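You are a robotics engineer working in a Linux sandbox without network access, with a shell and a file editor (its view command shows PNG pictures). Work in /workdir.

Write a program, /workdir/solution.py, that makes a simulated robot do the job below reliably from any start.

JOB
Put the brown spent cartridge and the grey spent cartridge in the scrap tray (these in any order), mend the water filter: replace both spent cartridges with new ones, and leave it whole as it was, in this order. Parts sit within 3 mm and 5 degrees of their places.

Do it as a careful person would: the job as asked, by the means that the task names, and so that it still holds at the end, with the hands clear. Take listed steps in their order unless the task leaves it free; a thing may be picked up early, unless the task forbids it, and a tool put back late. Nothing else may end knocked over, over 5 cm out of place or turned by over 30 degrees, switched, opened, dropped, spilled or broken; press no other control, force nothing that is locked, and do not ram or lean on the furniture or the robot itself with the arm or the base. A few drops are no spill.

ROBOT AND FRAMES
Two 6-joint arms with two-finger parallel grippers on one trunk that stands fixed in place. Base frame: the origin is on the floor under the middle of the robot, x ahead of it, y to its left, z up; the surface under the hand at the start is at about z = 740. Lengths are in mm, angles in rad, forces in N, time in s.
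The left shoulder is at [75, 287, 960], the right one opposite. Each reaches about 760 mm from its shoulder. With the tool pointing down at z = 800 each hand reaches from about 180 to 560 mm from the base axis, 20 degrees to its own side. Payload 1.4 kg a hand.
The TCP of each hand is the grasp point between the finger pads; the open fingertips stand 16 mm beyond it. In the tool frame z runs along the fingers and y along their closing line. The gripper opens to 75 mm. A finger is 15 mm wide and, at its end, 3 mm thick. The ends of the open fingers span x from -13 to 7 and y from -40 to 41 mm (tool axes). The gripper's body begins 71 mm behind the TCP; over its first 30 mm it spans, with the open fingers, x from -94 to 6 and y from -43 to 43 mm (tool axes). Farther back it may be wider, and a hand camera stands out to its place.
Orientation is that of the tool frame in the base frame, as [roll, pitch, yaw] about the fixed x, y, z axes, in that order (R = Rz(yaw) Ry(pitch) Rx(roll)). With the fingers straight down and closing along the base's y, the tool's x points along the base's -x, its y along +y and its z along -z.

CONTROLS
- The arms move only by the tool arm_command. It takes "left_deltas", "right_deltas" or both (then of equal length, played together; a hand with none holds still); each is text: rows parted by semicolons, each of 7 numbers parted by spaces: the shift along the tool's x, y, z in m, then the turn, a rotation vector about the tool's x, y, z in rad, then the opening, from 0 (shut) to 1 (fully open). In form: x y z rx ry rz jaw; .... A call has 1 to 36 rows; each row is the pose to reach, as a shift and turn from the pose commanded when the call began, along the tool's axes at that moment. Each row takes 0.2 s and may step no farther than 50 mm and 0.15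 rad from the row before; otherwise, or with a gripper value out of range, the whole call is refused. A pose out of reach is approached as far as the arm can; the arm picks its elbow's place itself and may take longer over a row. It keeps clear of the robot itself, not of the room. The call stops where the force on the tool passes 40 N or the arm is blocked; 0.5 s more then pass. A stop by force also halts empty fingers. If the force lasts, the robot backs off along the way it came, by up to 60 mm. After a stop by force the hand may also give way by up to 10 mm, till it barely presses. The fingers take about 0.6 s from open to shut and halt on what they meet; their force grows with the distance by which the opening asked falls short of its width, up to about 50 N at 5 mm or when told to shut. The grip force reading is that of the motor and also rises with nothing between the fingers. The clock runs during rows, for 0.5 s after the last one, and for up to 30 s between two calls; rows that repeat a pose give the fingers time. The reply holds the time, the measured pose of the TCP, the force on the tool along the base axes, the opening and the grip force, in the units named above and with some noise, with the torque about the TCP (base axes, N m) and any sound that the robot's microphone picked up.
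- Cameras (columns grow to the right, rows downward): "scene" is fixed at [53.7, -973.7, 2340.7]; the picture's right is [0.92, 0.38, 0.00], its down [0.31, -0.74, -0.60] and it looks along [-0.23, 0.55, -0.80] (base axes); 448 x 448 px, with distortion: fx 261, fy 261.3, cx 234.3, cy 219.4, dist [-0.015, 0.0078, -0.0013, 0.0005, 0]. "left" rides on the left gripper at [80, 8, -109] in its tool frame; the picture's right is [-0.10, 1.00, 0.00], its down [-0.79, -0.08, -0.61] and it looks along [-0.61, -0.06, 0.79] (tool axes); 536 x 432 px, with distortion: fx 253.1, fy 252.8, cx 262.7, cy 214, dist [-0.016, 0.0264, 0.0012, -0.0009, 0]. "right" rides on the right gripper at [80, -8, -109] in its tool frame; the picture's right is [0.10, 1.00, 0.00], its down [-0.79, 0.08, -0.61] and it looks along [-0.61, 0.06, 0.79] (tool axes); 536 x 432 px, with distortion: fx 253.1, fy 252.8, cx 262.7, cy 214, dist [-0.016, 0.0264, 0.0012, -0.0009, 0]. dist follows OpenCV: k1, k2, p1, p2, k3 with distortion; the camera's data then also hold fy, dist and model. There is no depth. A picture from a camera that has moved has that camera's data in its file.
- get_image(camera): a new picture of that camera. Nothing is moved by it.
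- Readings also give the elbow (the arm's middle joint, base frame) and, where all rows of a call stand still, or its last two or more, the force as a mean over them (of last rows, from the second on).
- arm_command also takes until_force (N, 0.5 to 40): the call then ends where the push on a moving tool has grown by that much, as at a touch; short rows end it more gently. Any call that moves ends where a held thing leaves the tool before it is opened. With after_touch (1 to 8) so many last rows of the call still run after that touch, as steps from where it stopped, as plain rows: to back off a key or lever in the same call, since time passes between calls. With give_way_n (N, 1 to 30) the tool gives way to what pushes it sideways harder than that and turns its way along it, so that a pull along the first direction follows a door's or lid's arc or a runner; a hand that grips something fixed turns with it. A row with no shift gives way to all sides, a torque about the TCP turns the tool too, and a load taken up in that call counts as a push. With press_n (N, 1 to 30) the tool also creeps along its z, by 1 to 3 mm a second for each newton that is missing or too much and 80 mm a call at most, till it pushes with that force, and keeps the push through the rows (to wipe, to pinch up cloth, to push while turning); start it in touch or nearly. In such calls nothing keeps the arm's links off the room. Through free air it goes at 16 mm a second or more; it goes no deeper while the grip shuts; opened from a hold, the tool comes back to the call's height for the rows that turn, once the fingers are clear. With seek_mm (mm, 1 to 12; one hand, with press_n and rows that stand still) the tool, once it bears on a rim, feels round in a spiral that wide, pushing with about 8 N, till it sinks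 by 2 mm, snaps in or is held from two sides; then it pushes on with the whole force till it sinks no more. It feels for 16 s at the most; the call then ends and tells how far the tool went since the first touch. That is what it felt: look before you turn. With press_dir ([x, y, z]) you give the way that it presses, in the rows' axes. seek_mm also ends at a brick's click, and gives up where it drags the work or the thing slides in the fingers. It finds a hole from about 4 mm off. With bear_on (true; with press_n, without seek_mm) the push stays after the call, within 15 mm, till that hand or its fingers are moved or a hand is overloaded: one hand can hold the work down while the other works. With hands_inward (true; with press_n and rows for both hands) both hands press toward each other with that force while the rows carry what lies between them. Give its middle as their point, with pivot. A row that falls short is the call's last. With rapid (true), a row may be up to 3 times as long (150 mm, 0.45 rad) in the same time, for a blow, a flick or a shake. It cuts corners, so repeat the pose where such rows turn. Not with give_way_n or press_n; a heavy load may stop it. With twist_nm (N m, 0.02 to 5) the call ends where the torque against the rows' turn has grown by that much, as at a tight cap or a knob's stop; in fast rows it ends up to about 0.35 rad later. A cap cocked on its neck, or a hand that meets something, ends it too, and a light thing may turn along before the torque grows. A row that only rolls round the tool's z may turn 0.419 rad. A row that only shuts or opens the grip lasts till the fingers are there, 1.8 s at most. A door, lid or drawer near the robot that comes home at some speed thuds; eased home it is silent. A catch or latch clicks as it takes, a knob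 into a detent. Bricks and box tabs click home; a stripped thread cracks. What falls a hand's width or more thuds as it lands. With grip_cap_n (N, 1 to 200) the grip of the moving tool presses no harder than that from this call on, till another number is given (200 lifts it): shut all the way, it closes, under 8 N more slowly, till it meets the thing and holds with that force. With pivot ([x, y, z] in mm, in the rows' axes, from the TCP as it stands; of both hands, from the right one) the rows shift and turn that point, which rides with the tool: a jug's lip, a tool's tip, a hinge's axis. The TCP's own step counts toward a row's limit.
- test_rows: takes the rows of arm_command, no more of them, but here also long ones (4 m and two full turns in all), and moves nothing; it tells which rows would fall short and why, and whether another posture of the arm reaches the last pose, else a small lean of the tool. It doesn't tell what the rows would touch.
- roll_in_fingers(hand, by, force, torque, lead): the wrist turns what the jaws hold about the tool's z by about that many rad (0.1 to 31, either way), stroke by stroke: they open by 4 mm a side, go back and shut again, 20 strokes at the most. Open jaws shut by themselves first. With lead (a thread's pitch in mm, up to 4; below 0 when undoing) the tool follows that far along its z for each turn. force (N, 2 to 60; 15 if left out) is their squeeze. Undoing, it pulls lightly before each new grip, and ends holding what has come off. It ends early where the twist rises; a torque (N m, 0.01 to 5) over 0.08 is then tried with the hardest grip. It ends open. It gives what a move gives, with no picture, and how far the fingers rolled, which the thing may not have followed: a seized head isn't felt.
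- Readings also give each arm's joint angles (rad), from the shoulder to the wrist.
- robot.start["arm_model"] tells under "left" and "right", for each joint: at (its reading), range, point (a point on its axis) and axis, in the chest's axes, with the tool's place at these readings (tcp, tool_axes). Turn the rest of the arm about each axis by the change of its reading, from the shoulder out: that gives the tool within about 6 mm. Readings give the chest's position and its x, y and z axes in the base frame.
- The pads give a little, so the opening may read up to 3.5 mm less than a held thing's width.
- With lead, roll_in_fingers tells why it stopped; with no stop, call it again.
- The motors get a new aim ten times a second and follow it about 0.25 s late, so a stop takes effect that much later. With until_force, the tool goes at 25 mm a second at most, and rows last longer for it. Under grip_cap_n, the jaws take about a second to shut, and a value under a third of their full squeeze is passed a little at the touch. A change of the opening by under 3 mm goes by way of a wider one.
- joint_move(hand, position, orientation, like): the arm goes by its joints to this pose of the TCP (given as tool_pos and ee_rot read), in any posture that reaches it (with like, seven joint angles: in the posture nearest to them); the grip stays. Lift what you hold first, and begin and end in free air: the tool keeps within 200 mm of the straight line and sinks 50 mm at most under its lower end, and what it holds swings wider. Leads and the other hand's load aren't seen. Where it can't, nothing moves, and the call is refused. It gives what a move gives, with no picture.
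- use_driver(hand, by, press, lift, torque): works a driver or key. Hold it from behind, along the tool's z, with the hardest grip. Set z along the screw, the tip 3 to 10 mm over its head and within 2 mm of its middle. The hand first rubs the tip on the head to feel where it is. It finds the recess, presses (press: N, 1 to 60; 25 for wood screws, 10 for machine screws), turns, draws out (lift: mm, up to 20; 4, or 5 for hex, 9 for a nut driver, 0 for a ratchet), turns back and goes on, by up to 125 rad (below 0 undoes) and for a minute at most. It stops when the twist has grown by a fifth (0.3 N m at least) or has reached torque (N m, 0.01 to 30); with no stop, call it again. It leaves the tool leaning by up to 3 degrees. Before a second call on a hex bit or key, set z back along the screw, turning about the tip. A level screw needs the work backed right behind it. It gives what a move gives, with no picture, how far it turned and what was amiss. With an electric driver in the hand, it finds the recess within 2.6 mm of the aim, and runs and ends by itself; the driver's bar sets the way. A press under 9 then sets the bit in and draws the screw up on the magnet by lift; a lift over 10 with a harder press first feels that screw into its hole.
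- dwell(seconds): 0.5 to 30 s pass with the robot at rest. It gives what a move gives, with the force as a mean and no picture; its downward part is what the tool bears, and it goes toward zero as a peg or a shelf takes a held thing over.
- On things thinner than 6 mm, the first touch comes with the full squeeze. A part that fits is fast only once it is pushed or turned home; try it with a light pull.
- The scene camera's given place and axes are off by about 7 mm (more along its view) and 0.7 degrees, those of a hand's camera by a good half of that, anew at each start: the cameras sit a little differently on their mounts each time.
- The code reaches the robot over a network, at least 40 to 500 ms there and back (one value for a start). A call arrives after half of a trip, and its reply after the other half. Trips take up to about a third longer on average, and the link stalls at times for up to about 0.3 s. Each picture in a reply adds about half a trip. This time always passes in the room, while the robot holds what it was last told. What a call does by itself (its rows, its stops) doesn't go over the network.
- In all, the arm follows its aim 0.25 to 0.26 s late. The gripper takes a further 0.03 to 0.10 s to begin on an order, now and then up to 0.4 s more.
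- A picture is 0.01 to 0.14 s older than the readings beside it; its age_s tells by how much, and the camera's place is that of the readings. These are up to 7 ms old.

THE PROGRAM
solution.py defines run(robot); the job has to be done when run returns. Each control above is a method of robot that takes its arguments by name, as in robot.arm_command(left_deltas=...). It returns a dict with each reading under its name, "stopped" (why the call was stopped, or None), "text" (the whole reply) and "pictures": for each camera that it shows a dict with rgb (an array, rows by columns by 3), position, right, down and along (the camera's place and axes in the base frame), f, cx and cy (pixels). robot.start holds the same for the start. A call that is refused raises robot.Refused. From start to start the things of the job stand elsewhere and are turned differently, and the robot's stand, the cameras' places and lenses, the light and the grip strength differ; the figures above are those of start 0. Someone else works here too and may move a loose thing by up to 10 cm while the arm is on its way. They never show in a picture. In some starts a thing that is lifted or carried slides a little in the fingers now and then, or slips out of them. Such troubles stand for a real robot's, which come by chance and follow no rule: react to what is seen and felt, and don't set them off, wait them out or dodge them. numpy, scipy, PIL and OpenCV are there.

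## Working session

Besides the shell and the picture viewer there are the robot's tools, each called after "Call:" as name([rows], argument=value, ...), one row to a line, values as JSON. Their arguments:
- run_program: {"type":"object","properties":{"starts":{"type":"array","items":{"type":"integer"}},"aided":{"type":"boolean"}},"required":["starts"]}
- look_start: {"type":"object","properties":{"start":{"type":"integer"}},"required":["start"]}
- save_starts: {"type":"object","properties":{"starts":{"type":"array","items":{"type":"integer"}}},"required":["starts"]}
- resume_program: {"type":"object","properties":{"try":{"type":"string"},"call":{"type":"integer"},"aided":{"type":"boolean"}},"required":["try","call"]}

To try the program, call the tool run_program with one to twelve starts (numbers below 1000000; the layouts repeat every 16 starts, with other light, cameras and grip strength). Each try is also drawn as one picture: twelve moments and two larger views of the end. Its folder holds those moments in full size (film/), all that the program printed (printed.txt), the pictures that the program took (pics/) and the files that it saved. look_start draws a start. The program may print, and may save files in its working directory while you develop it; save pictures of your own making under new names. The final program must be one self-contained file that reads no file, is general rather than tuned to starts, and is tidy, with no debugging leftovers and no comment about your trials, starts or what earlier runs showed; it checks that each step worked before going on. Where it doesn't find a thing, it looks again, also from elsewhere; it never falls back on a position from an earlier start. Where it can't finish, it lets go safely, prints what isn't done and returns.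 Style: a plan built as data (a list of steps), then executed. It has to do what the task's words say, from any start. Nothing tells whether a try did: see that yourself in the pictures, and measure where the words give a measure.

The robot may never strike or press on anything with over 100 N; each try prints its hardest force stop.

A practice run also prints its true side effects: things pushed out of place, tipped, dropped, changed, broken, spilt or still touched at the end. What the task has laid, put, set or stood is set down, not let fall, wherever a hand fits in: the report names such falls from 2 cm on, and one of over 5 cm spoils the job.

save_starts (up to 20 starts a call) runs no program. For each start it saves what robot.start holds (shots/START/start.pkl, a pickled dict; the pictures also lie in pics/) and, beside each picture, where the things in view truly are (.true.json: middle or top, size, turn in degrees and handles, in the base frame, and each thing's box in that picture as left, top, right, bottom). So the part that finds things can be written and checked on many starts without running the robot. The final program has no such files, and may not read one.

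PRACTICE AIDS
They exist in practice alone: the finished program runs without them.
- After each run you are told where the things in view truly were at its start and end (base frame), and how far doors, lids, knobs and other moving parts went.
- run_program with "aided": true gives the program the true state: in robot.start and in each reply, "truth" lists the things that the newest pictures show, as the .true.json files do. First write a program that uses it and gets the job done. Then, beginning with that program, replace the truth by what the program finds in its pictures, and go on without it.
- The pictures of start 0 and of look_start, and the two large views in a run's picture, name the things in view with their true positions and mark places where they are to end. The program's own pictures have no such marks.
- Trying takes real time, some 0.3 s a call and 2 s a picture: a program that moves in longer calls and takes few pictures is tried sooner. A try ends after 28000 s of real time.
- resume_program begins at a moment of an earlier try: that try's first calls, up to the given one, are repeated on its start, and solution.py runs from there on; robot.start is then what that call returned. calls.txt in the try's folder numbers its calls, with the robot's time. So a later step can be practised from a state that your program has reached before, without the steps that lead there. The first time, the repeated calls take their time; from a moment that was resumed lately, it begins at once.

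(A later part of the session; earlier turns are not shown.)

View /workdir/dev/m_left.png

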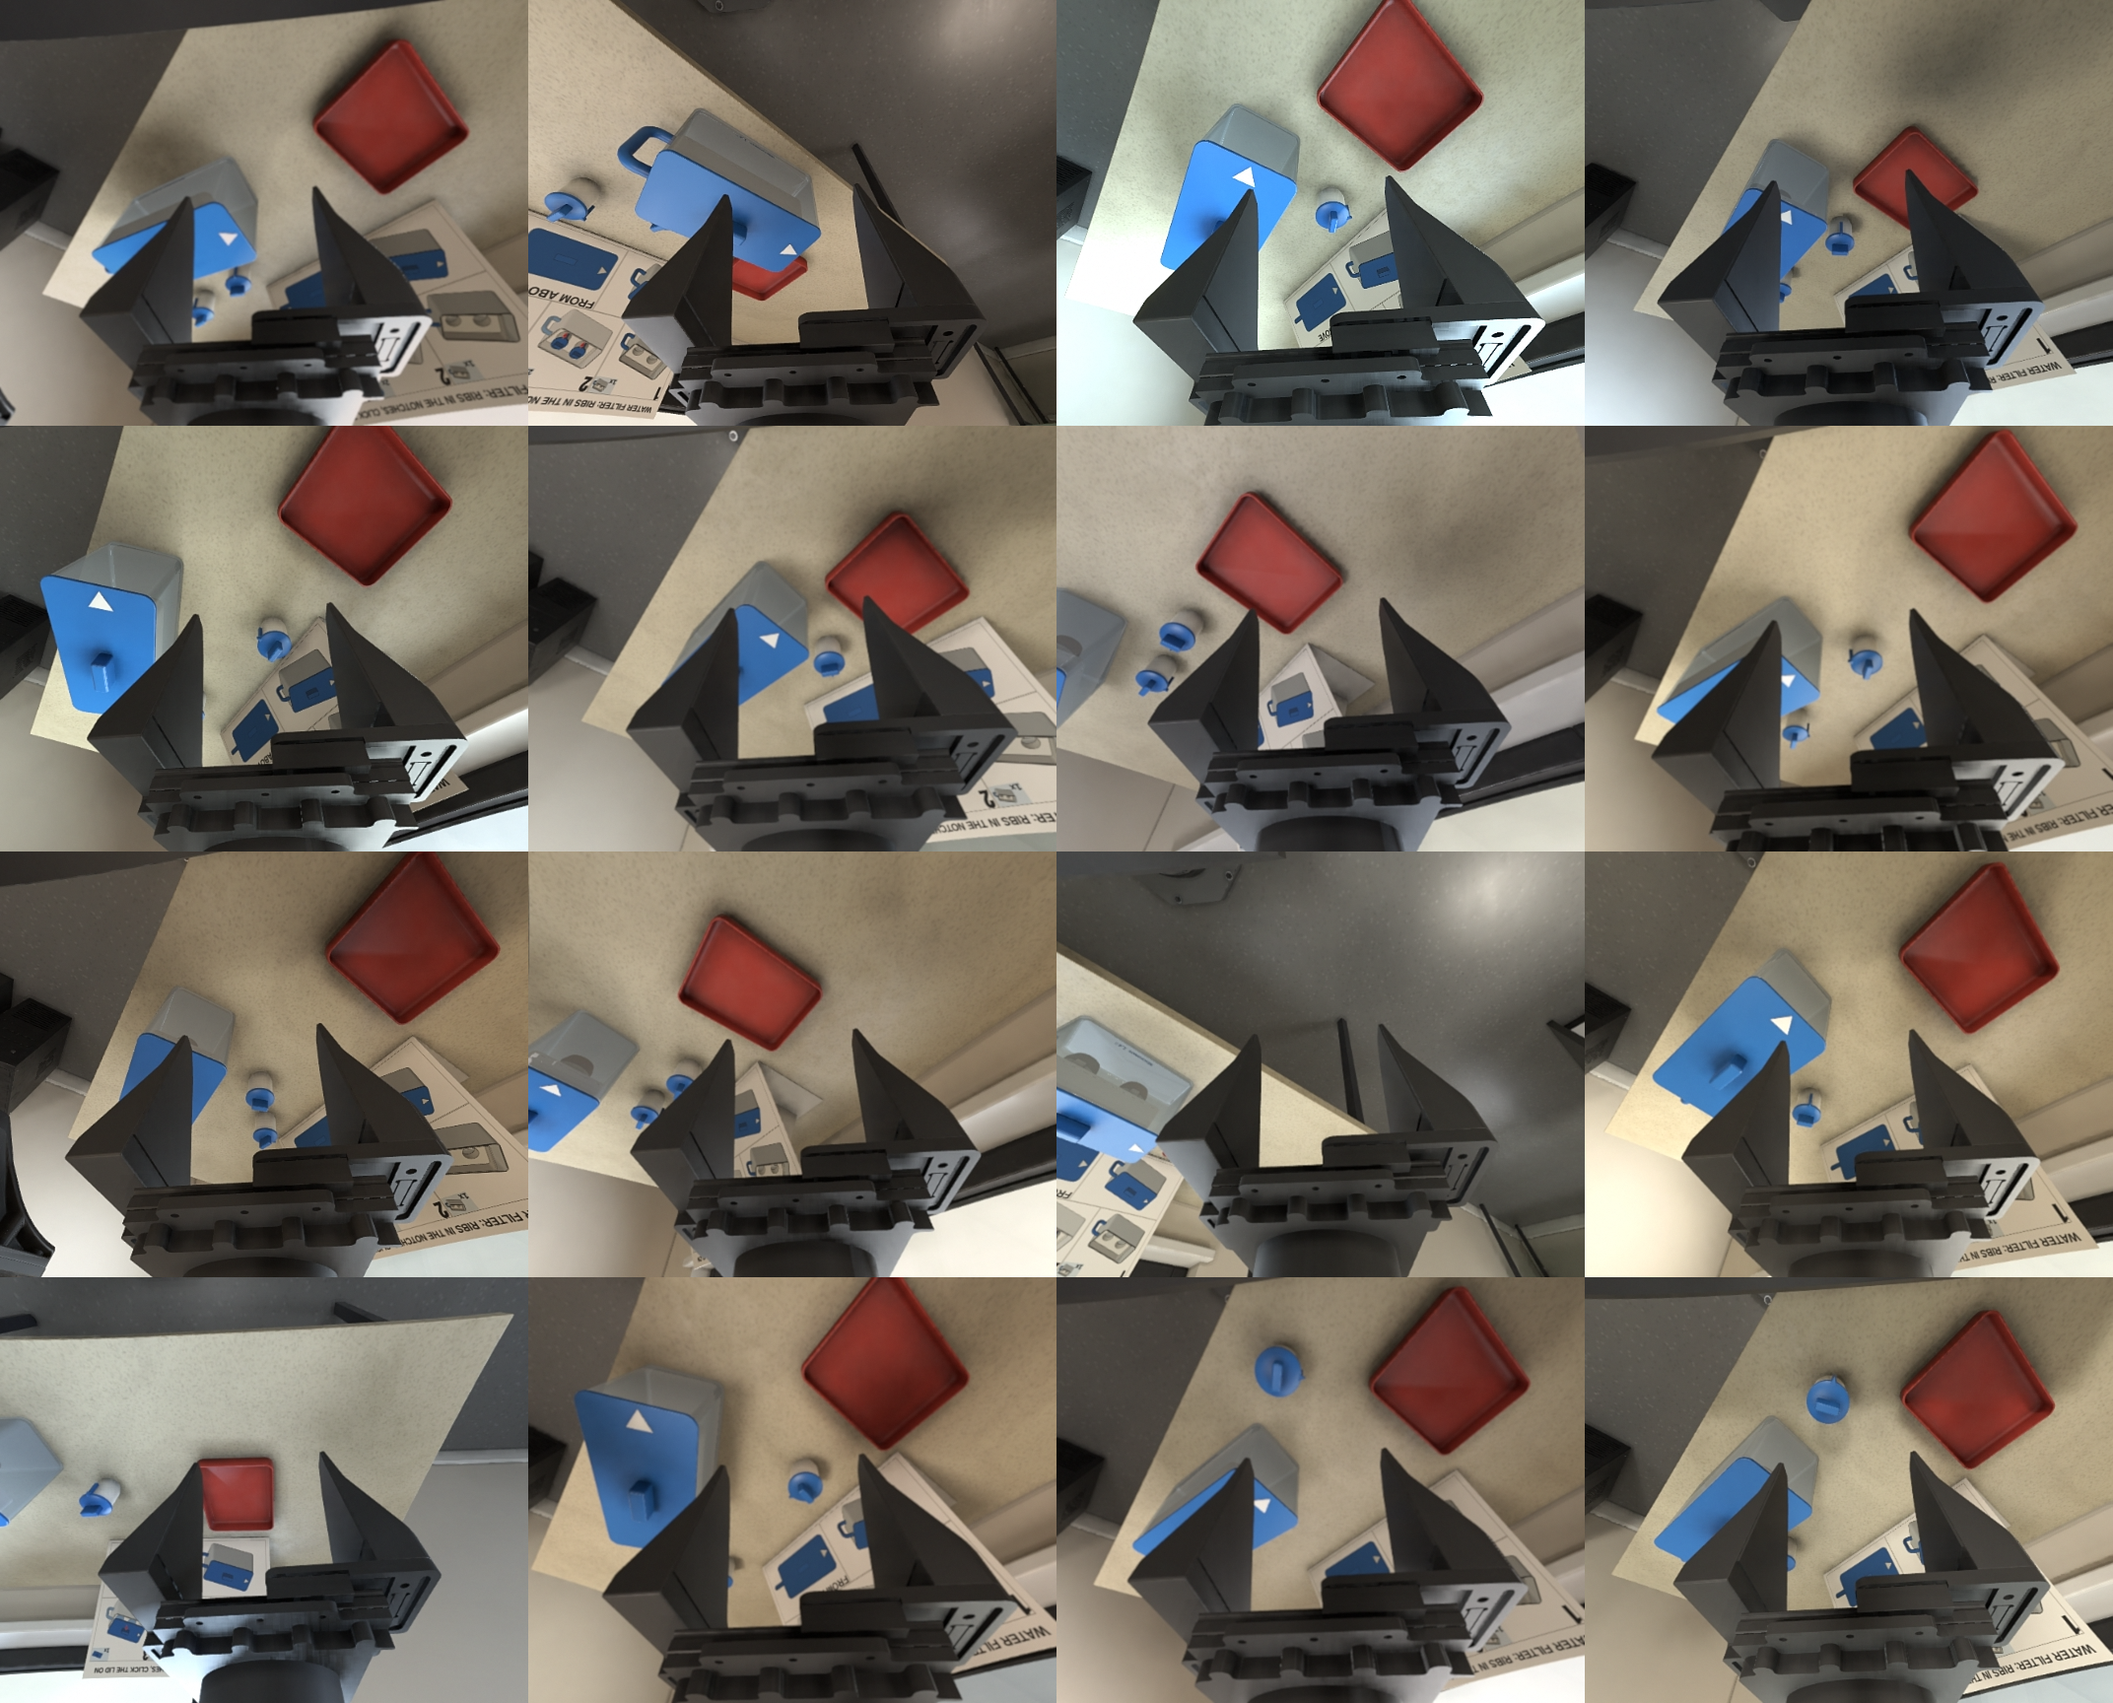

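View /workdir/dev/m_scene.png

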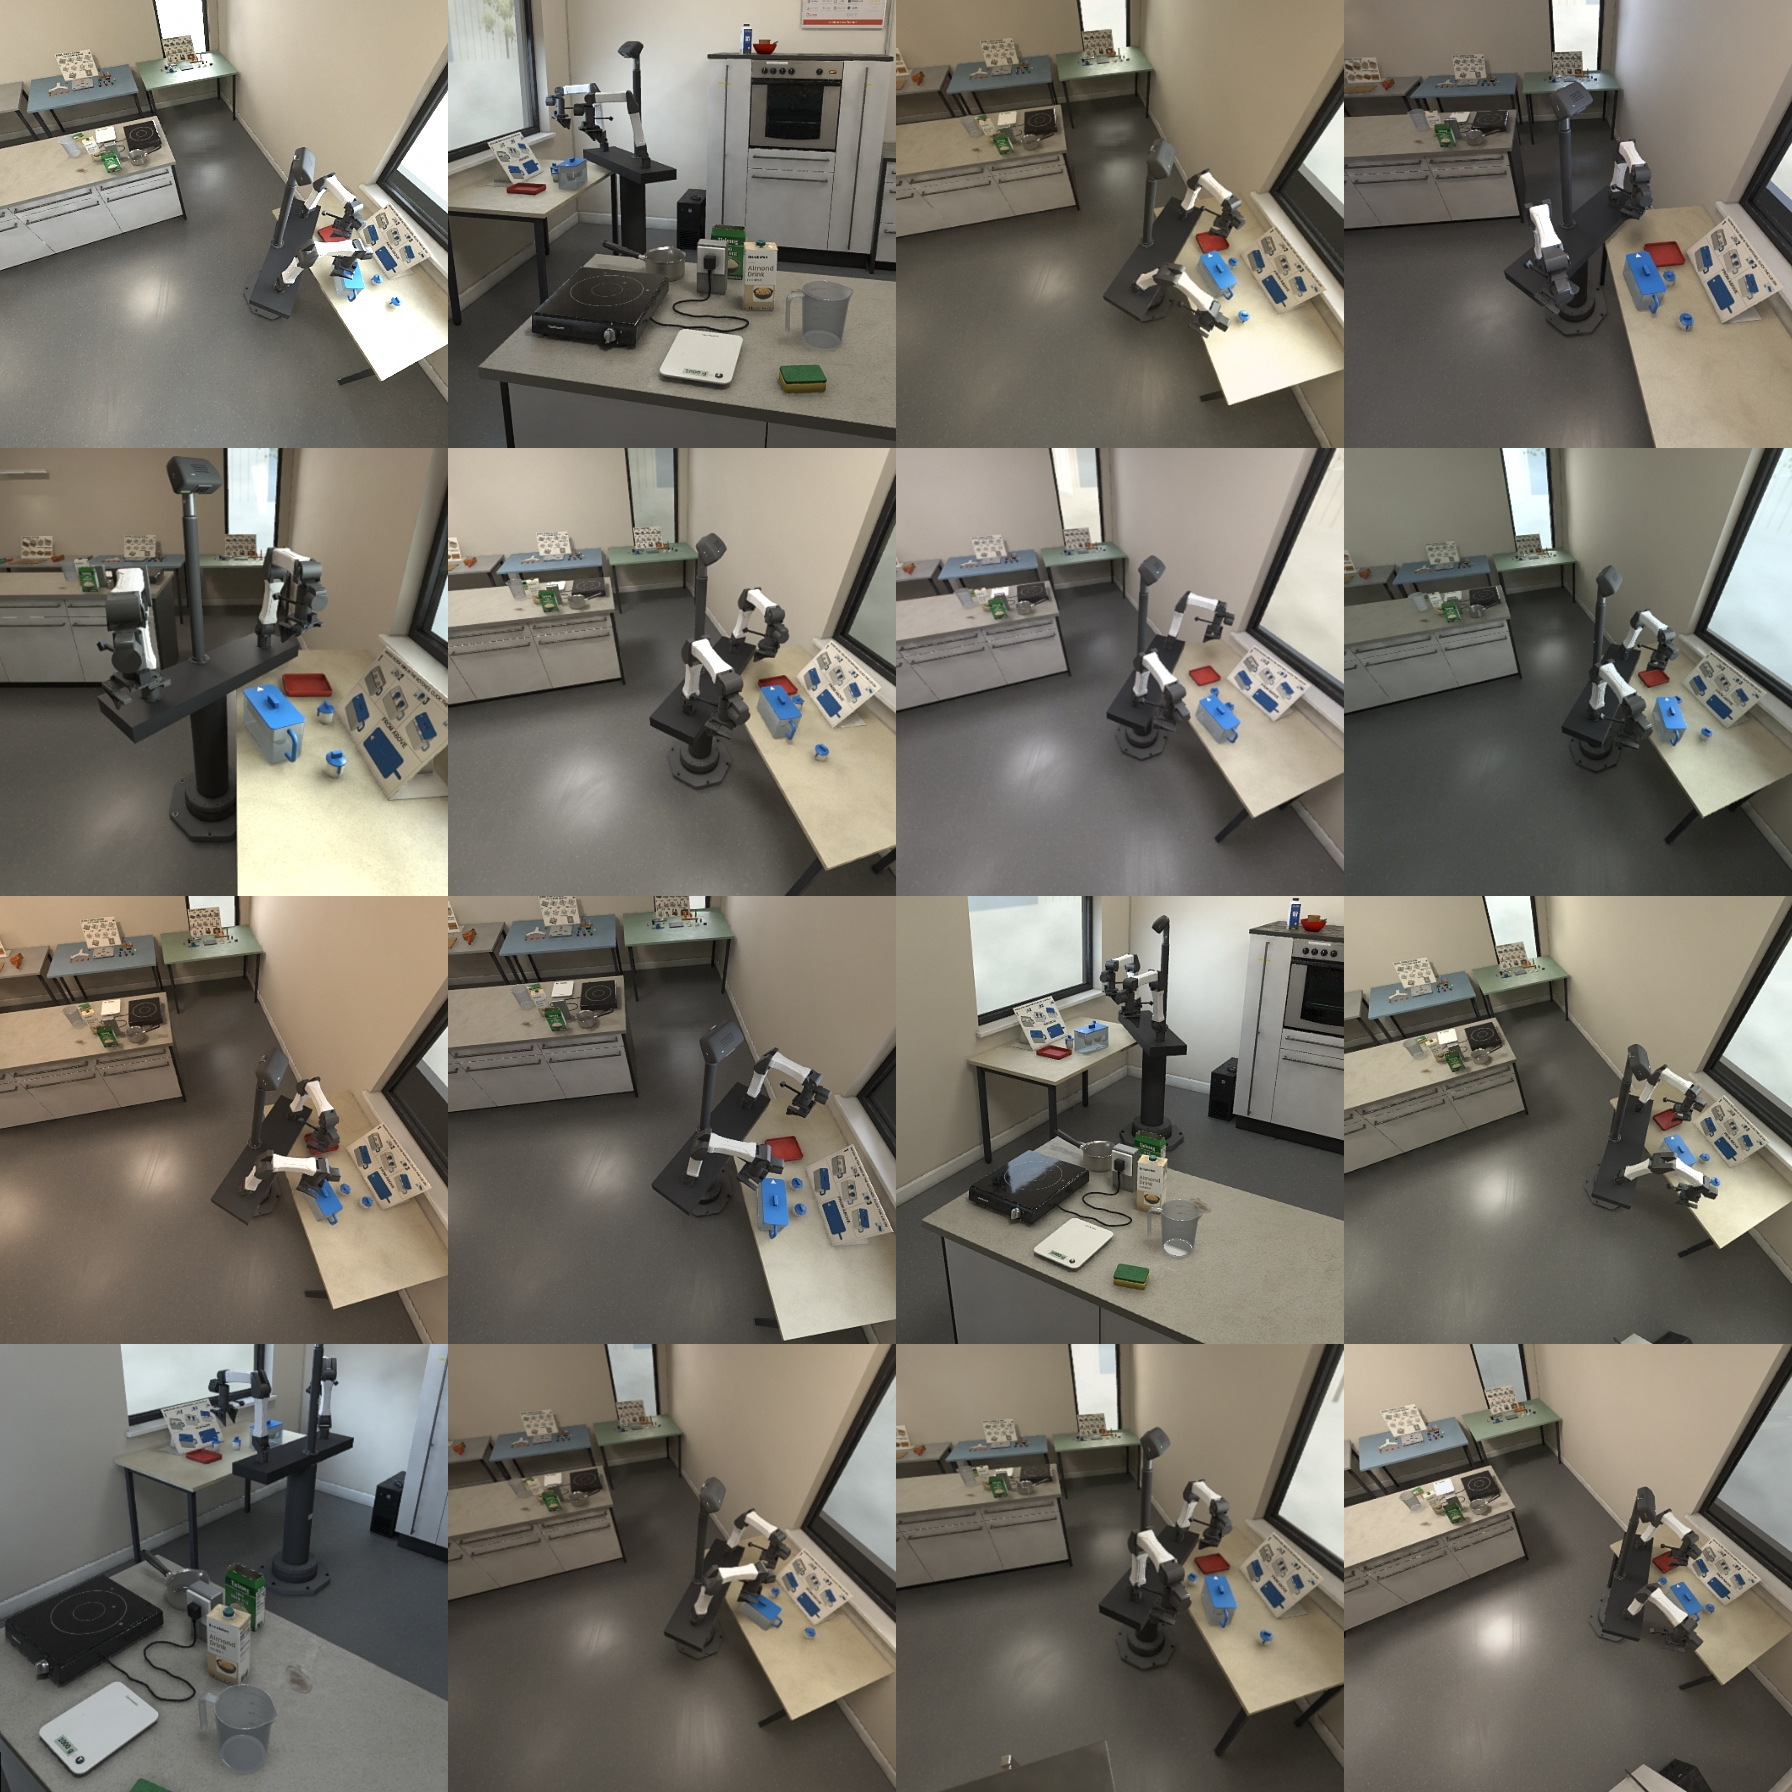

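```bash
cd /workdir; cat > dev/kin0.py <<'E'
import pickle,numpy as np
from scipy.spatial.transform import Rotation as Rot
np.set_printoptions(precision=3,suppress=True,linewidth=160)
def fk_model(m,q):
    R=np.eye(3);t=np.zeros(3);pts=[];axs=[]
    for a,p,at,qi in zip(m['axis'],m['point'],m['at'],q):
        a=np.array(a);p=np.array(p)
        pts.append(R@p+t);axs.append(R@a)
        r=Rot.from_rotvec(a*(qi-at)).as_matrix()
        t=R@(p-r@p)+t;R=R@r
    return R@np.array(m['tcp'])+t,R@np.array(m['tool_axes']).T,np.array(pts),np.array(axs)
for s in (0,2,6):
    d=pickle.load(open(f'shots/{s}/start.pkl','rb'))
    for h in ('left','right'):
        m=d['arm_model'][h]
        p,R,pts,axs=fk_model(m,[0,0,0,np.pi/2,0,np.pi/2,0])
        print(s,h,p);print(R);print(np.hstack([pts,axs]))
        pic=d['pictures'][h]
        Rt=Rot.from_euler('xyz',d[h+'_ee_rot']).as_matrix()
        print('cam',Rt.T@(pic['position']-d[h+'_tool_pos']),Rt.T@pic['right'],Rt.T@pic['along'])
for s in range(16):
    d=pickle.load(open(f'shots/{s}/start.pkl','rb'))
    for h in ('left',):
        pic=d['pictures'][h]
        Rt=Rot.from_euler('xyz',d[h+'_ee_rot']).as_matrix()
        print('cam',Rt.T@(pic['position']-d[h+'_tool_pos']),Rt.T@pic['right'],Rt.T@pic['along'],pic['f'],pic['cx'],pic['cy'],pic['dist'])
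E
python3 dev/kin0.py | sed -n '1,24p;73,100p'
```

```text
0 left [565.257 300.058 279.992]
[[ 0.  0.  1.]
 [-0.  1.  0.]
 [-1. -0.  0.]]
[[ 60.    300.    -40.9     0.      0.     -1.   ]
 [ 79.948 299.963   0.      0.      1.      0.   ]
 [ 79.948 299.963   0.      0.      0.      0.   ]
 [ 79.982 299.967 264.042   0.      1.      0.   ]
 [325.022 299.937 323.995   0.      1.      0.   ]
 [399.007 300.029 363.461  -0.      0.      1.   ]
 [434.322 300.009 323.988  -1.     -0.     -0.   ]]
cam [  79.386    8.647 -109.325] [-0.097  0.995  0.001] [-0.61 -0.06  0.79]
0 right [ 565.245 -300.037  279.996]
[[ 0.  0.  1.]
 [-0.  1. -0.]
 [-1. -0.  0.]]
[[  60.    -300.     -40.9      0.       0.       1.   ]
 [  80.041 -299.964    0.      -0.       1.       0.   ]
 [  80.041 -299.964    0.       0.       0.       0.   ]
 [  79.989 -300.036  264.014   -0.       1.       0.   ]
 [ 324.947 -299.954  324.002   -0.       1.       0.   ]
 [ 398.943 -300.006  363.498    0.       0.      -1.   ]
 [ 434.247 -300.026  324.005    1.      -0.       0.   ]]
cam [  80.828   -6.902 -108.64 ] [0.1   0.995 0.001] [-0.609  0.061  0.791]
cam [  79.386    8.647 -109.325] [-0.097  0.995  0.001] [-0.61 -0.06  0.79] 253.1 262.7 214.0 [-0.016  0.026  0.001 -0.001  0.   ]
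cam [  79.186    8.045 -109.23 ] [-0.097  0.995  0.001] [-0.61 -0.06  0.79] 253.1 262.7 214.0 [-0.016  0.026  0.001 -0.001  0.   ]
cam [  79.449    7.822 -109.47 ] [-0.099  0.995 -0.001] [-0.609 -0.06   0.791] 253.1 262.7 214.0 [-0.016  0.026  0.001 -0.001  0.   ]
cam [  80.195    8.664 -109.23 ] [-0.098  0.995  0.   ] [-0.61  -0.06   0.791] 253.1 262.7 214.0 [-0.016  0.026  0.001 -0.001  0.   ]
cam [  80.134    6.505 -109.208] [-0.1    0.995 -0.   ] [-0.609 -0.061  0.791] 253.1 262.7 214.0 [-0.016  0.026  0.001 -0.001  0.   ]
cam [  79.172    8.646 -109.592] [-0.096  0.995 -0.   ] [-0.609 -0.058  0.791] 253.1 262.7 214.0 [-0.016  0.026  0.001 -0.001  0.   ]
cam [  78.984    7.561 -109.432] [-0.097  0.995 -0.001] [-0.61  -0.059  0.79 ] 253.1 262.7 214.0 [-0.016  0.026  0.001 -0.001  0.   ]
cam [  78.947    7.819 -109.644] [-0.098  0.995  0.   ] [-0.609 -0.06   0.791] 253.1 262.7 214.0 [-0.016  0.026  0.001 -0.001  0.   ]
cam [  81.452    7.368 -109.384] [-0.098  0.995 -0.   ] [-0.608 -0.059  0.792] 253.1 262.7 214.0 [-0.016  0.026  0.001 -0.001  0.   ]
cam [  80.797    7.121 -109.34 ] [-0.097  0.995 -0.   ] [-0.61 -0.06  0.79] 253.1 262.7 214.0 [-0.016  0.026  0.001 -0.001  0.   ]
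cam [  79.664    6.913 -109.256] [-0.098  0.995 -0.001] [-0.608 -0.059  0.792] 253.1 262.7 214.0 [-0.016  0.026  0.001 -0.001  0.   ]
cam [  80.394    9.055 -109.333] [-0.096  0.995  0.   ] [-0.609 -0.059  0.791] 253.1 262.7 214.0 [-0.016  0.026  0.001 -0.001  0.   ]
cam [  78.656    8.658 -108.219] [-0.095  0.995  0.   ] [-0.609 -0.058  0.791] 253.1 262.7 214.0 [-0.016  0.026  0.001 -0.001  0.   ]
cam [  81.23     7.585 -109.652] [-0.097  0.995  0.001] [-0.609 -0.06   0.791] 253.1 262.7 214.0 [-0.016  0.026  0.001 -0.001  0.   ]
cam [  80.612    6.86  -109.34 ] [-0.099  0.995  0.001] [-0.609 -0.062  0.791] 253.1 262.7 214.0 [-0.016  0.026  0.001 -0.001  0.   ]
cam [  80.106    9.385 -109.226] [-0.099  0.995 -0.001] [-0.61 -0.06  0.79] 253.1 262.7 214.0 [-0.016  0.026  0.001 -0.001  0.   ]
```

```bash
cd /workdir; cat > dev/base0.py <<'E'
import pickle, time
import numpy as np, cv2
from scipy.spatial.transform import Rotation as Rot
np.set_printoptions(precision=2,suppress=True,linewidth=160)
SIDE={'left':1.0,'right':-1.0}
def rx(a): c,s=np.cos(a),np.sin(a); return np.array([[1,0,0],[0,c,-s],[0,s,c]])
def ry(a): c,s=np.cos(a),np.sin(a); return np.array([[c,0,s],[0,1,0],[-s,0,c]])
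def rz(a): c,s=np.cos(a),np.sin(a); return np.array([[c,-s,0],[s,c,0],[0,0,1]])
def pose(R=np.eye(3),p=(0,0,0)):
    T=np.eye(4);T[:3,:3]=R;T[:3,3]=p;return T
inv=np.linalg.inv
DOWN=np.diag([-1.,1,-1])
LEVEL=np.array([[0,0,1.],[0,1,0],[-1,0,0]])
LO=np.array([-2.58,-1.536,0.035,-1.536,-1.536,-2.059]);HI=np.array([2.58,2.059,3.054,1.536,1.536,2.059])
def ik(h,T):
    R=T[:3,:3];W=T[:3,3]-R@[44,0,166.3]-[60,300*SIDE[h],960]
    a=np.arctan2(W[1],W[0]);M=rz(-a)@R@LEVEL.T
    phi=np.arctan2(-M[2,0],M[0,0]);sw=np.arcsin(np.clip(M[1,0],-1,1));roll=np.arctan2(-M[1,2],M[1,1])
    r=np.hypot(W[0],W[1])-20-74*np.cos(phi);z=W[2]+74*np.sin(phi)
    L1,L2=264.,np.hypot(245,60);d=np.hypot(r,z)
    if d>L1+L2: return None
    q2=np.arctan2(r,z)-np.arccos((L1*L1+d*d-L2*L2)/(2*L1*d))
    th=-np.arctan2(z-L1*np.cos(q2),r-L1*np.sin(q2))+np.arctan2(60,245)
    return np.array([a,q2,th-q2+np.pi/2,phi-th,sw,roll])
def ok(h,T):
    q=ik(h,T);return q is not None and np.all(q>LO) and np.all(q<HI)
class Rig:
    def __init__(s,robot):
        s.r=robot;s.last=robot.start;s.log=[('start',{},robot.start)]
        s.cmd={h:s.meas(h) for h in SIDE};s.jaw={h:min(1,s.last[h+'_gripper_width']/75) for h in SIDE}
    def meas(s,h): return pose(Rot.from_euler('xyz',s.last[h+'_ee_rot']).as_matrix(),s.last[h+'_tool_pos'])
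    def call(s,n,tag='',**k):
        t=time.time();r=getattr(s.r,n)(**k);s.log.append((n,dict(k,tag=tag),r))
        if 'left_tool_pos' in r: s.last=r
        return r
    def show(s,h,tag=''):
        r=s.last;e=s.meas(h);c=s.cmd[h]
        print(len(s.log)-1,tag,h,'t',r['t'],'p',e[:3,3],'err',e[:3,3]-c[:3,3],np.degrees(Rot.from_matrix(e[:3,:3]@c[:3,:3].T).as_rotvec()),'F',r[h+'_contact_force'],'w',r[h+'_gripper_width'],r[h+'_grasp_force'],r['stopped'],{k:v for k,v in r.items() if k not in s.r.start},list(r['pictures']))
    def move(s,h,T,jaw=None,step=30,turn=0.12,hold=0,**k):
        if jaw is not None: s.jaw[h]=jaw
        D=inv(s.cmd[h])@T;rv=Rot.from_matrix(D[:3,:3]).as_rotvec()
        n=min(36-hold,max(1,int(np.ceil(max(np.linalg.norm(D[:3,3])/step,np.linalg.norm(rv)/turn)))))
        rows=[' '.join('%.5f'%v for v in [*(D[:3,3]*min(i,n)/n/1000),*(rv*min(i,n)/n),s.jaw[h]]) for i in range(1,n+1+hold)]
        r=s.call('arm_command',**{h+'_deltas':';'.join(rows)},**k);s.cmd[h]=T.copy();s.show(h,'move');return r
    def jm(s,h,T):
        r=s.call('joint_move',hand=h,position=list(map(float,T[:3,3])),orientation=list(map(float,Rot.from_matrix(T[:3,:3]).as_euler('xyz'))));s.cmd[h]=T.copy();s.show(h,'jm');return r
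    def pic(s,c,tag=''): return s.call('get_image',tag=tag,camera=c)
    def save(s): pickle.dump(s.log,open('log.pkl','wb'))
def run(robot):
    g=Rig(robot)
    try: main(g)
    finally: g.save()
E
cat > dev/e1.py <<'E'
def main(g):
    d=np.radians
    h='left'
    r=g.move(h,pose(rz(d(0))@ry(d(-35))@DOWN,[480,60,1080]));print(r['text']);print(r.keys())
    r=g.pic(h);print(r['text']);print(r.keys())
    g.move(h,pose(DOWN,[300,330,1020]))
    h='right'
    for T in [pose(rz(d(49))@ry(d(-45))@DOWN,[480,-80,1090]),pose(rz(d(49))@ry(d(-45))@DOWN,[540,-10,1070]),pose(rz(d(49))@ry(d(-35))@DOWN,[440,-100,1060]),pose(rz(d(49))@ry(d(-20))@DOWN,[440,-60,990])]:
        print(ik(h,T),ok(h,T))
        g.move(h,T);print(g.last[h+'_joint angles']);g.pic(h)
    g.jm(h,pose(rz(d(20))@ry(d(-35))@DOWN,[640,-100,950]));r=g.pic(h);print(r.get('truth'))
    g.move(h,g.cmd[h]);g.move(h,g.cmd[h]);
    g.move(h,pose(rz(d(20))@ry(d(-35))@DOWN,[645,-60,870]));g.pic(h);g.pic('scene')
E
cat dev/base0.py dev/e1.py > solution.py
```

```text
(no output)
```

Call:
run_program(starts=[4], aided=true)

```text
start 4: the program crashed; ended at 14 s after 12 calls; force stops 0; side effects: none; picture: runs/003_start4/film.png
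truly, at the start (base frame, mm): spent cartridge middle [380.0, -61.0, 828.0], turned -24.0 degrees; scrap tray top [308.0, 293.0, 744.0], turned -45.0 degrees; spent cartridge middle [462.0, -98.0, 828.0], turned -24.0 degrees; filter jug middle [433.0, -82.0, 811.0], turned -24.0 degrees; new cartridge middle [487.0, 143.0, 783.0], turned -40.0 degrees; new cartridge middle [644.0, -58.0, 783.0], turned 55.0 degrees; jug lid middle [411.0, -72.0, 894.0], turned -24.0 degrees; scrap tray middle [308.0, 293.0, 755.0], turned -45.0 degrees; leaflet middle [701.0, 168.0, 873.0], turned -41.0 degrees
truly, at the end (base frame, mm): scrap tray top [308.0, 293.0, 744.0], turned -45.0 degrees; spent cartridge middle [462.0, -98.0, 828.0], turned -24.0 degrees; filter jug middle [433.0, -82.0, 811.0], turned -24.0 degrees; new cartridge middle [487.0, 143.0, 783.0], turned -40.0 degrees; new cartridge middle [644.0, -58.0, 783.0], turned 55.0 degrees; jug lid middle [411.0, -72.0, 894.0], turned -24.0 degrees; scrap tray middle [308.0, 293.0, 755.0], turned -45.0 degrees; leaflet middle [701.0, 168.0, 873.0], turned -41.0 degrees
s(['stopped', 'text', 'taken', 'truth', 'pictures'])
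3 move left t 5.2 p [ 300.8  331.1 1019. ] err [ 0.8  1.1 -1. ] [ 0.21 -0.17  0.03] F [-0.5, -1.3, -0.7] w 75.1 0.0 None {"left joints allow a turn about the tool's z of": [2.094, -2.269]} []
[ 0.4   0.34  1.13  0.94  0.31 -0.33] True
4 move right t 8.8 p [ 477.7  -84.3 1090.4] err [-2.3 -4.3  0.4] [-0.19  0.25 -0.54] F [0.2, 0.2, 0.2] w 75.3 0.1 None {"right joints allow a turn about the tool's z of": [2.443, -1.745]} []
[0.398, 0.326, 0.0, 1.141, 0.944, 1.26, -0.328]
[ 0.49  0.84  0.4   1.15  0.26 -0.27] True
6 move right t 10.6 p [ 541.8  -11.3 1073.2] err [ 1.8 -1.3  3.2] [ 0.29 -0.6   0.04] F [1.4, 0.8, 0.7] w 75.3 0.1 None {"right joints allow a turn about the tool's z of": [0.873, -1.745]} []
[0.485, 0.84, 0.0, 0.391, 1.15, 1.314, -0.269]
[ 0.43  0.28  1.25  1.04  0.24 -0.36] True
8 move right t 12.5 p [ 441.3  -99.7 1060.2] err [1.3 0.3 0.2] [0.39 0.01 0.32] F [-2.7, 0.4, -1.9] w 75.3 0.1 None {"right joints allow a turn about the tool's z of": [2.443, -1.745]} []
[0.422, 0.283, 0.0, 1.246, 1.044, 1.321, -0.363]
[ 0.55  0.57  1.04  1.19  0.1  -0.28] True
10 move right t 13.9 p [442.7 -62.7 989.8] err [ 2.7 -2.7 -0.2] [ 0.28 -0.28  0.18] F [-4.3, -3.5, -2.7] w 75.3 0.0 None {"right joints allow a turn about the tool's z of": [2.443, -1.745]} []
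[0.543, 0.567, 0.0, 1.051, 1.182, 1.463, -0.297]
Traceback (most recent call last):
  File "solution.py", line 51, in run
    try: main(g)
         ~~~~^^^
  File "solution.py", line 63, in main
    g.jm(h,pose(rz(d(20))@ry(d(-35))@DOWN,[640,-100,950]));r=g.pic(h);print(r.get('truth'))
    ~~~~^^^^^^^^^^^^^^^^^^^^^^^^^^^^^^^^^^^^^^^^^^^^^^^^^^
  File "solution.py", line 46, in jm
    r=s.call('joint_move',hand=h,position=list(map(float,T[:3,3])),orientation=list(map(float,Rot.from_matrix(T[:3,:3]).as_euler('xyz'))));s.cmd[h]=T.copy();s.show(h,'jm');return r
  File "solution.py", line 33, in call
    t=time.time();r=getattr(s.r,n)(**k);s.log.append((n,dict(k,tag=tag),r))
                    ~~~~~~~~~~~~~~^^^^^
Refused: it found no way there; nothing moved
```

```bash
cd /workdir; ls runs/003_start4 runs/003_start4/pics; head -c 3500 runs/003_start4/printed.txt; cut -c1-200 runs/003_start4/calls.txt
cat > dev/mont.py <<'E'
import sys,cv2,numpy as np
# usage: mont.py out cols scale files...
out,cols,sc=sys.argv[1],int(sys.argv[2]),float(sys.argv[3])
a=[cv2.imread(f) for f in sys.argv[4:]]
h,w=a[0].shape[:2]
a=[cv2.resize(i,(int(w*abs(sc)),int(h*abs(sc))),interpolation=cv2.INTER_CUBIC if abs(sc)>1 else cv2.INTER_AREA) for i in a]
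if sc<0: a=[np.ascontiguousarray(i[::-1,::-1]) for i in a]
for i,f in zip(a,sys.argv[4:]): cv2.putText(i,f.split('/')[-1][:-4],(3,13),0,0.45,(0,255,255),1)
while len(a)%cols: a.append(a[0]*0)
cv2.imwrite(out,np.vstack([np.hstack(a[i:i+cols]) for i in range(0,len(a),cols)]))
E
python3 dev/mont.py dev/m.png 2 -1.6 $(ls runs/003_start4/pics/*right.png | tail -4)
```

```text
runs/003_start4:
calls.txt
film
film.png
log.pkl
pics
printed.txt
solution.py

runs/003_start4/pics:
000_left.json
000_left.png
000_right.json
000_right.png
000_scene.json
000_scene.png
002_left.json
002_left.png
006_right.json
006_right.png
009_right.json
009_right.png
011_right.json
011_right.png
013_right.json
013_right.png
1 move left t 2.0 p [ 484.4   58.5 1080.6] err [ 4.4 -1.5  0.6] [-0.72 -0.81  0.09] F [-6.4, 5.2, -6.5] w 75.1 0.1 None {"left joints allow a turn about the tool's z of": [2.618, -1.571]} []
t: 2.0
left_tool_pos: [484.4, 58.5, 1080.6]
left_ee_rot: [-3.126, 0.625, -3.131]
left_contact_force: [-6.4, 5.2, -6.5]
left_wrist_torque: [-0.12, 0.0, 0.0]
left_gripper_width: 75.1
left_grasp_force: 0.1
left_joint angles: [0.583, 0.675, 0.0, 0.553, 1.365, 1.89, 0.499]
left_elbow: [211.3, 200.8, 1165.2]
right_tool_pos: [260.7, -460.4, 1023.4]
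right_ee_rot: [-3.129, 0.002, 3.14]
right_contact_force: [0.0, -0.6, -0.3]
right_wrist_torque: [0.01, 0.0, 0.02]
right_gripper_width: 75.3
right_grasp_force: 0.1
right_joint angles: [-0.576, 0.082, 0.0, 1.566, 1.485, 1.581, -0.572]
right_elbow: [98.1, -324.4, 1222.5]
left joints allow a turn about the tool's z of: [2.618, -1.571]
chest position: [-0.0, -0.1, 959.8]
chest axes: [[1.0, 0.0, -0.0001], [0.0, 1.0, 0.0], [0.0001, 0.0, 1.0]]
dict_keys(['stopped', 'text', 't', 'left_tool_pos', 'left_ee_rot', 'left_contact_force', 'left_wrist_torque', 'left_gripper_width', 'left_grasp_force', 'left_joint angles', 'left_elbow', 'right_tool_pos', 'right_ee_rot', 'right_contact_force', 'right_wrist_torque', 'right_gripper_width', 'right_grasp_force', 'right_joint angles', 'right_elbow', "left joints allow a turn about the tool's z of", 'chest position', 'chest axes', 'truth', 'pictures'])
taken
dict_keys(['stopped', 'text', 'taken', 'truth', 'pictures'])
3 move left t 5.2 p [ 300.8  331.1 1019. ] err [ 0.8  1.1 -1. ] [ 0.21 -0.17  0.03] F [-0.5, -1.3, -0.7] w 75.1 0.0 None {"left joints allow a turn about the tool's z of": [2.094, -2.269]} []
[ 0.4   0.34  1.13  0.94  0.31 -0.33] True
4 move right t 8.8 p [ 477.7  -84.3 1090.4] err [-2.3 -4.3  0.4] [-0.19  0.25 -0.54] F [0.2, 0.2, 0.2] w 75.3 0.1 None {"right joints allow a turn about the tool's z of": [2.443, -1.745]} []
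[0.398, 0.326, 0.0, 1.141, 0.944, 1.26, -0.328]
[ 0.49  0.84  0.4   1.15  0.26 -0.27] True
6 move right t 10.6 p [ 541.8  -11.3 1073.2] err [ 1.8 -1.3  3.2] [ 0.29 -0.6   0.04] F [1.4, 0.8, 0.7] w 75.3 0.1 None {"right joints allow a turn about the tool's z of": [0.873, -1.745]} []
[0.485, 0.84, 0.0, 0.391, 1.15, 1.314, -0.269]
[ 0.43  0.28  1.25  1.04  0.24 -0.36] True
8 move right t 12.5 p [ 441.3  -99.7 1060.2] err [1.3 0.3 0.2] [0.39 0.01 0.32] F [-2.7, 0.4, -1.9] w 75.3 0.1 None {"right joints allow a turn about the tool's z of": [2.443, -1.745]} []
[0.422, 0.283, 0.0, 1.246, 1.044, 1.321, -0.363]
[ 0.55  0.57  1.04  1.19  0.1  -0.28] True
10 move right t 13.9 p [442.7 -62.7 989.8] err [ 2.7 -2.7 -0.2] [ 0.28 -0.28  0.18] F [-4.3, -3.5, -2.7] w 75.3 0.0 None {"right joints allow a turn about the tool's z of": [2.443, -1.745]} []
[0.543, 0.567, 0.0, 1.051, 1.182, 1.463, -0.297]
Traceback (most recent call last):
  File "solution.py", line 51, in run
    try: main(g)
         ~~~~^^^
  File "solution.py", line 63, in main
    g.jm(h,pose(rz(d(20))@ry(d(-35))@DOWN,[640,-100,950]));r=g.pic(h);print(r.get('truth'))
    ~~~~^^^^^^^^^^^^^^^^^^^^^^^^^^^^^^^^^^^^^^^^^^^^^^^^^^
  File "solution.py", line 46, in jm
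    r=s.call('joint_move',hand=h,position=list(map(float,T[:3,3])),orientation=list(map(float,Rot.from_matrix(T[:3,:3]).as_euler('xyz'))1 2.0 s arm_command
2 2.1 s get_image
3 5.2 s arm_command
4 8.8 s arm_command
5 9.0 s get_image
6 10.6 s arm_command
7 10.8 s get_image
8 12.5 s arm_command
9 12.6 s get_image
10 13.9 s arm_command
11 14.1 s get_image
```

View /workdir/dev/m.png

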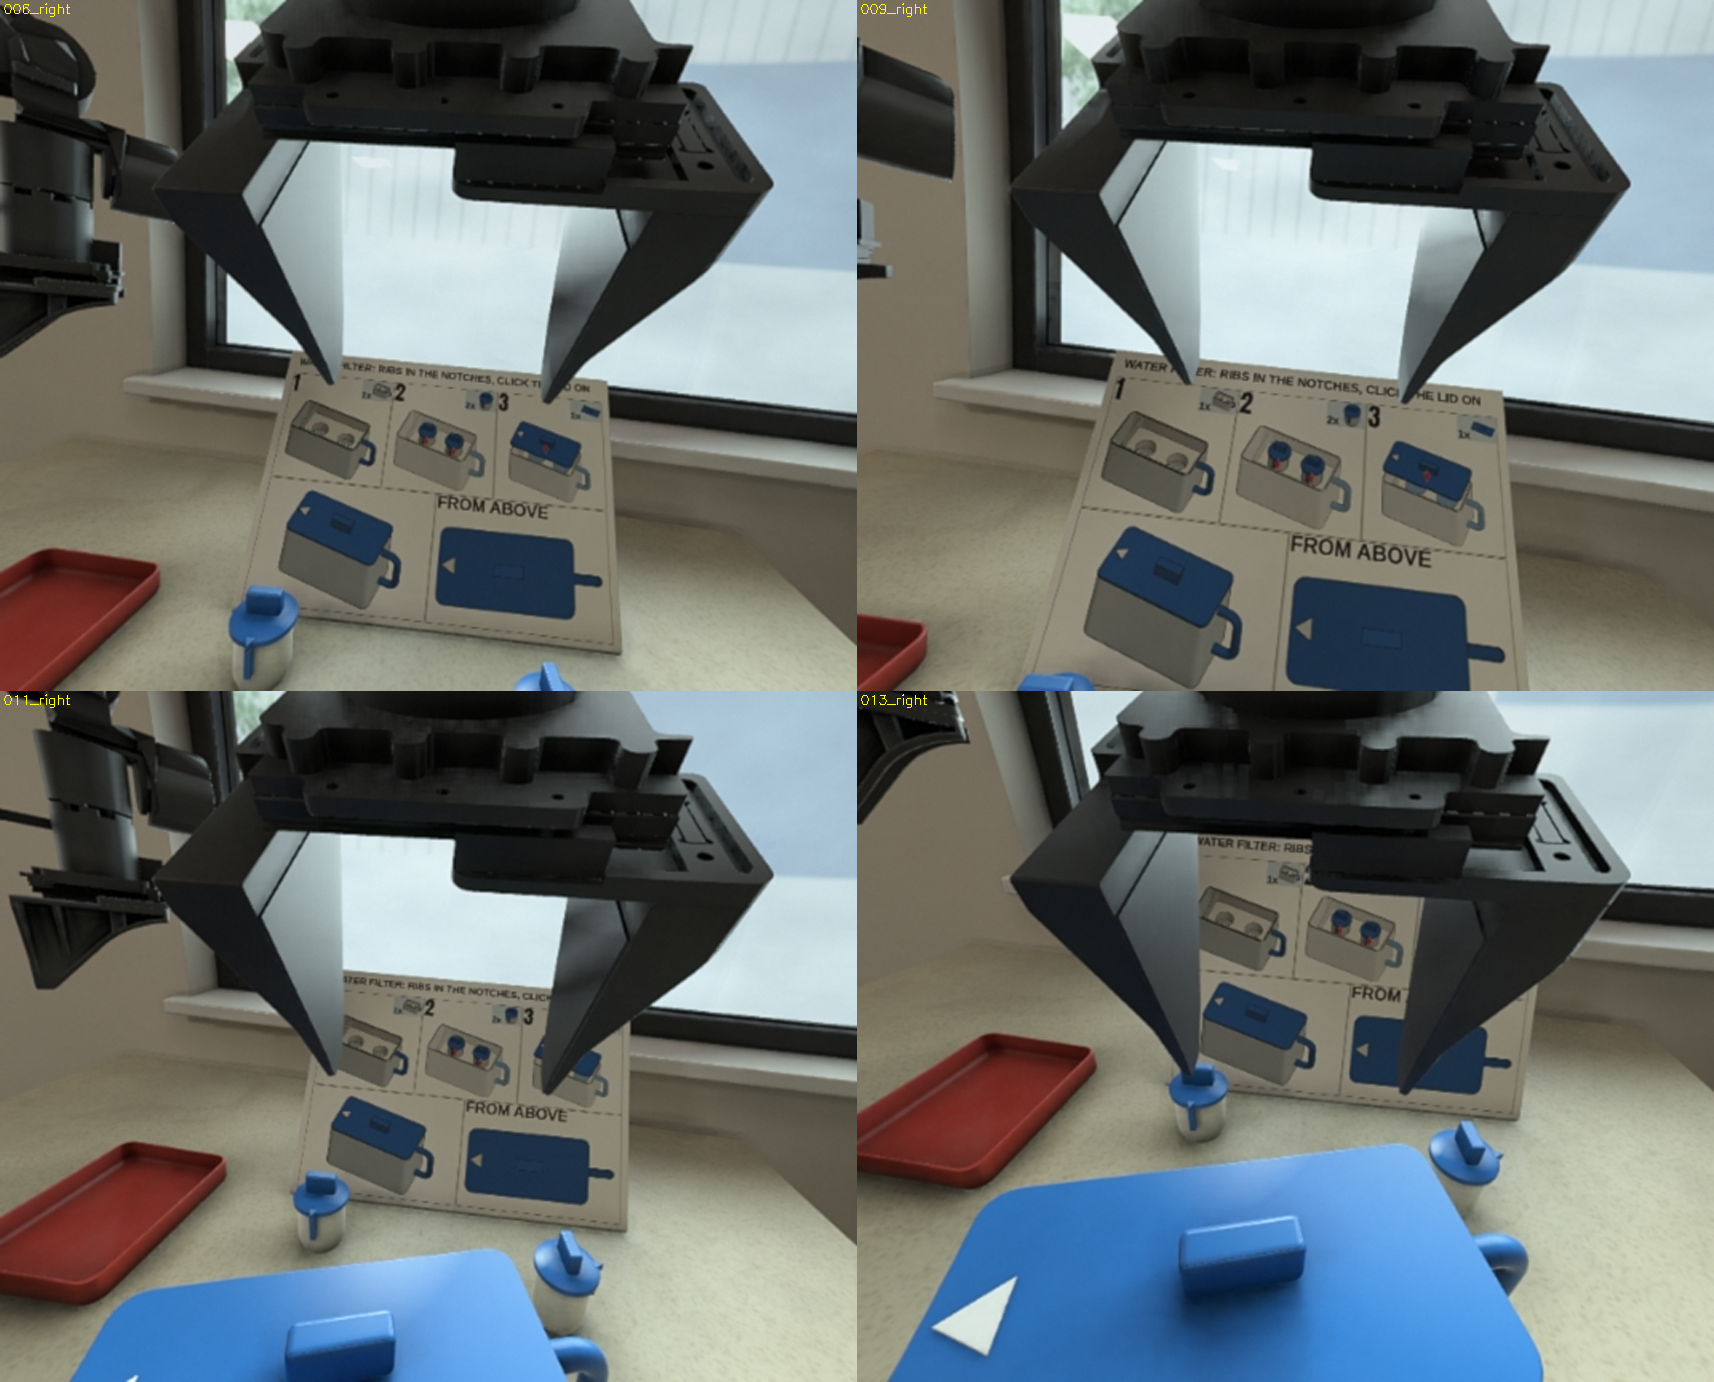

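```bash
cd /workdir; python3 - <<'E'
s=open('dev/base0.py').read()
s=s.replace("{k:v for k,v in r.items() if k not in s.r.start},list(r['pictures'])","{k:v for k,v in r.items() if k not in s.r.start and 'allow' not in k}")
s=s.replace("class Rig:","def aim(p,head,tilt): return pose(rz(np.radians(head))@ry(-np.radians(tilt))@DOWN,p)\ndef tr(r,n=''): print('   ',[(t['name'],t['centre'],t['yaw'],t['tilt']) for t in r.get('truth',[]) if 'centre' in t and n in t['name']])\nclass Rig:")
open('dev/base0.py','w').write(s)
E
cat > dev/e2.py <<'E'
def main(g):
    h='right'
    print(g.r.start['truth'])
    g.move('left',aim([300,150,960],-55,30))
    g.move(h,aim([411,-72,1010],-24,0));g.pic(h)
    g.move(h,aim([411,-72,950],-24,0));g.pic(h);g.pic('left')
    g.move(h,aim([411,-72,906],-24,0),step=10);g.pic(h);g.pic('left')
    g.move(h,g.cmd[h],jaw=0);tr(g.pic(h),'jug');g.pic('left')
    for z in (912,918,924,932,945,970):
        g.move(h,aim([411,-72,z],-24,0),step=4);tr(g.pic('left'),'jug')
    g.pic(h);g.pic('scene')
E
cat dev/base0.py dev/e2.py > solution.py
```

```text
(no output)
```

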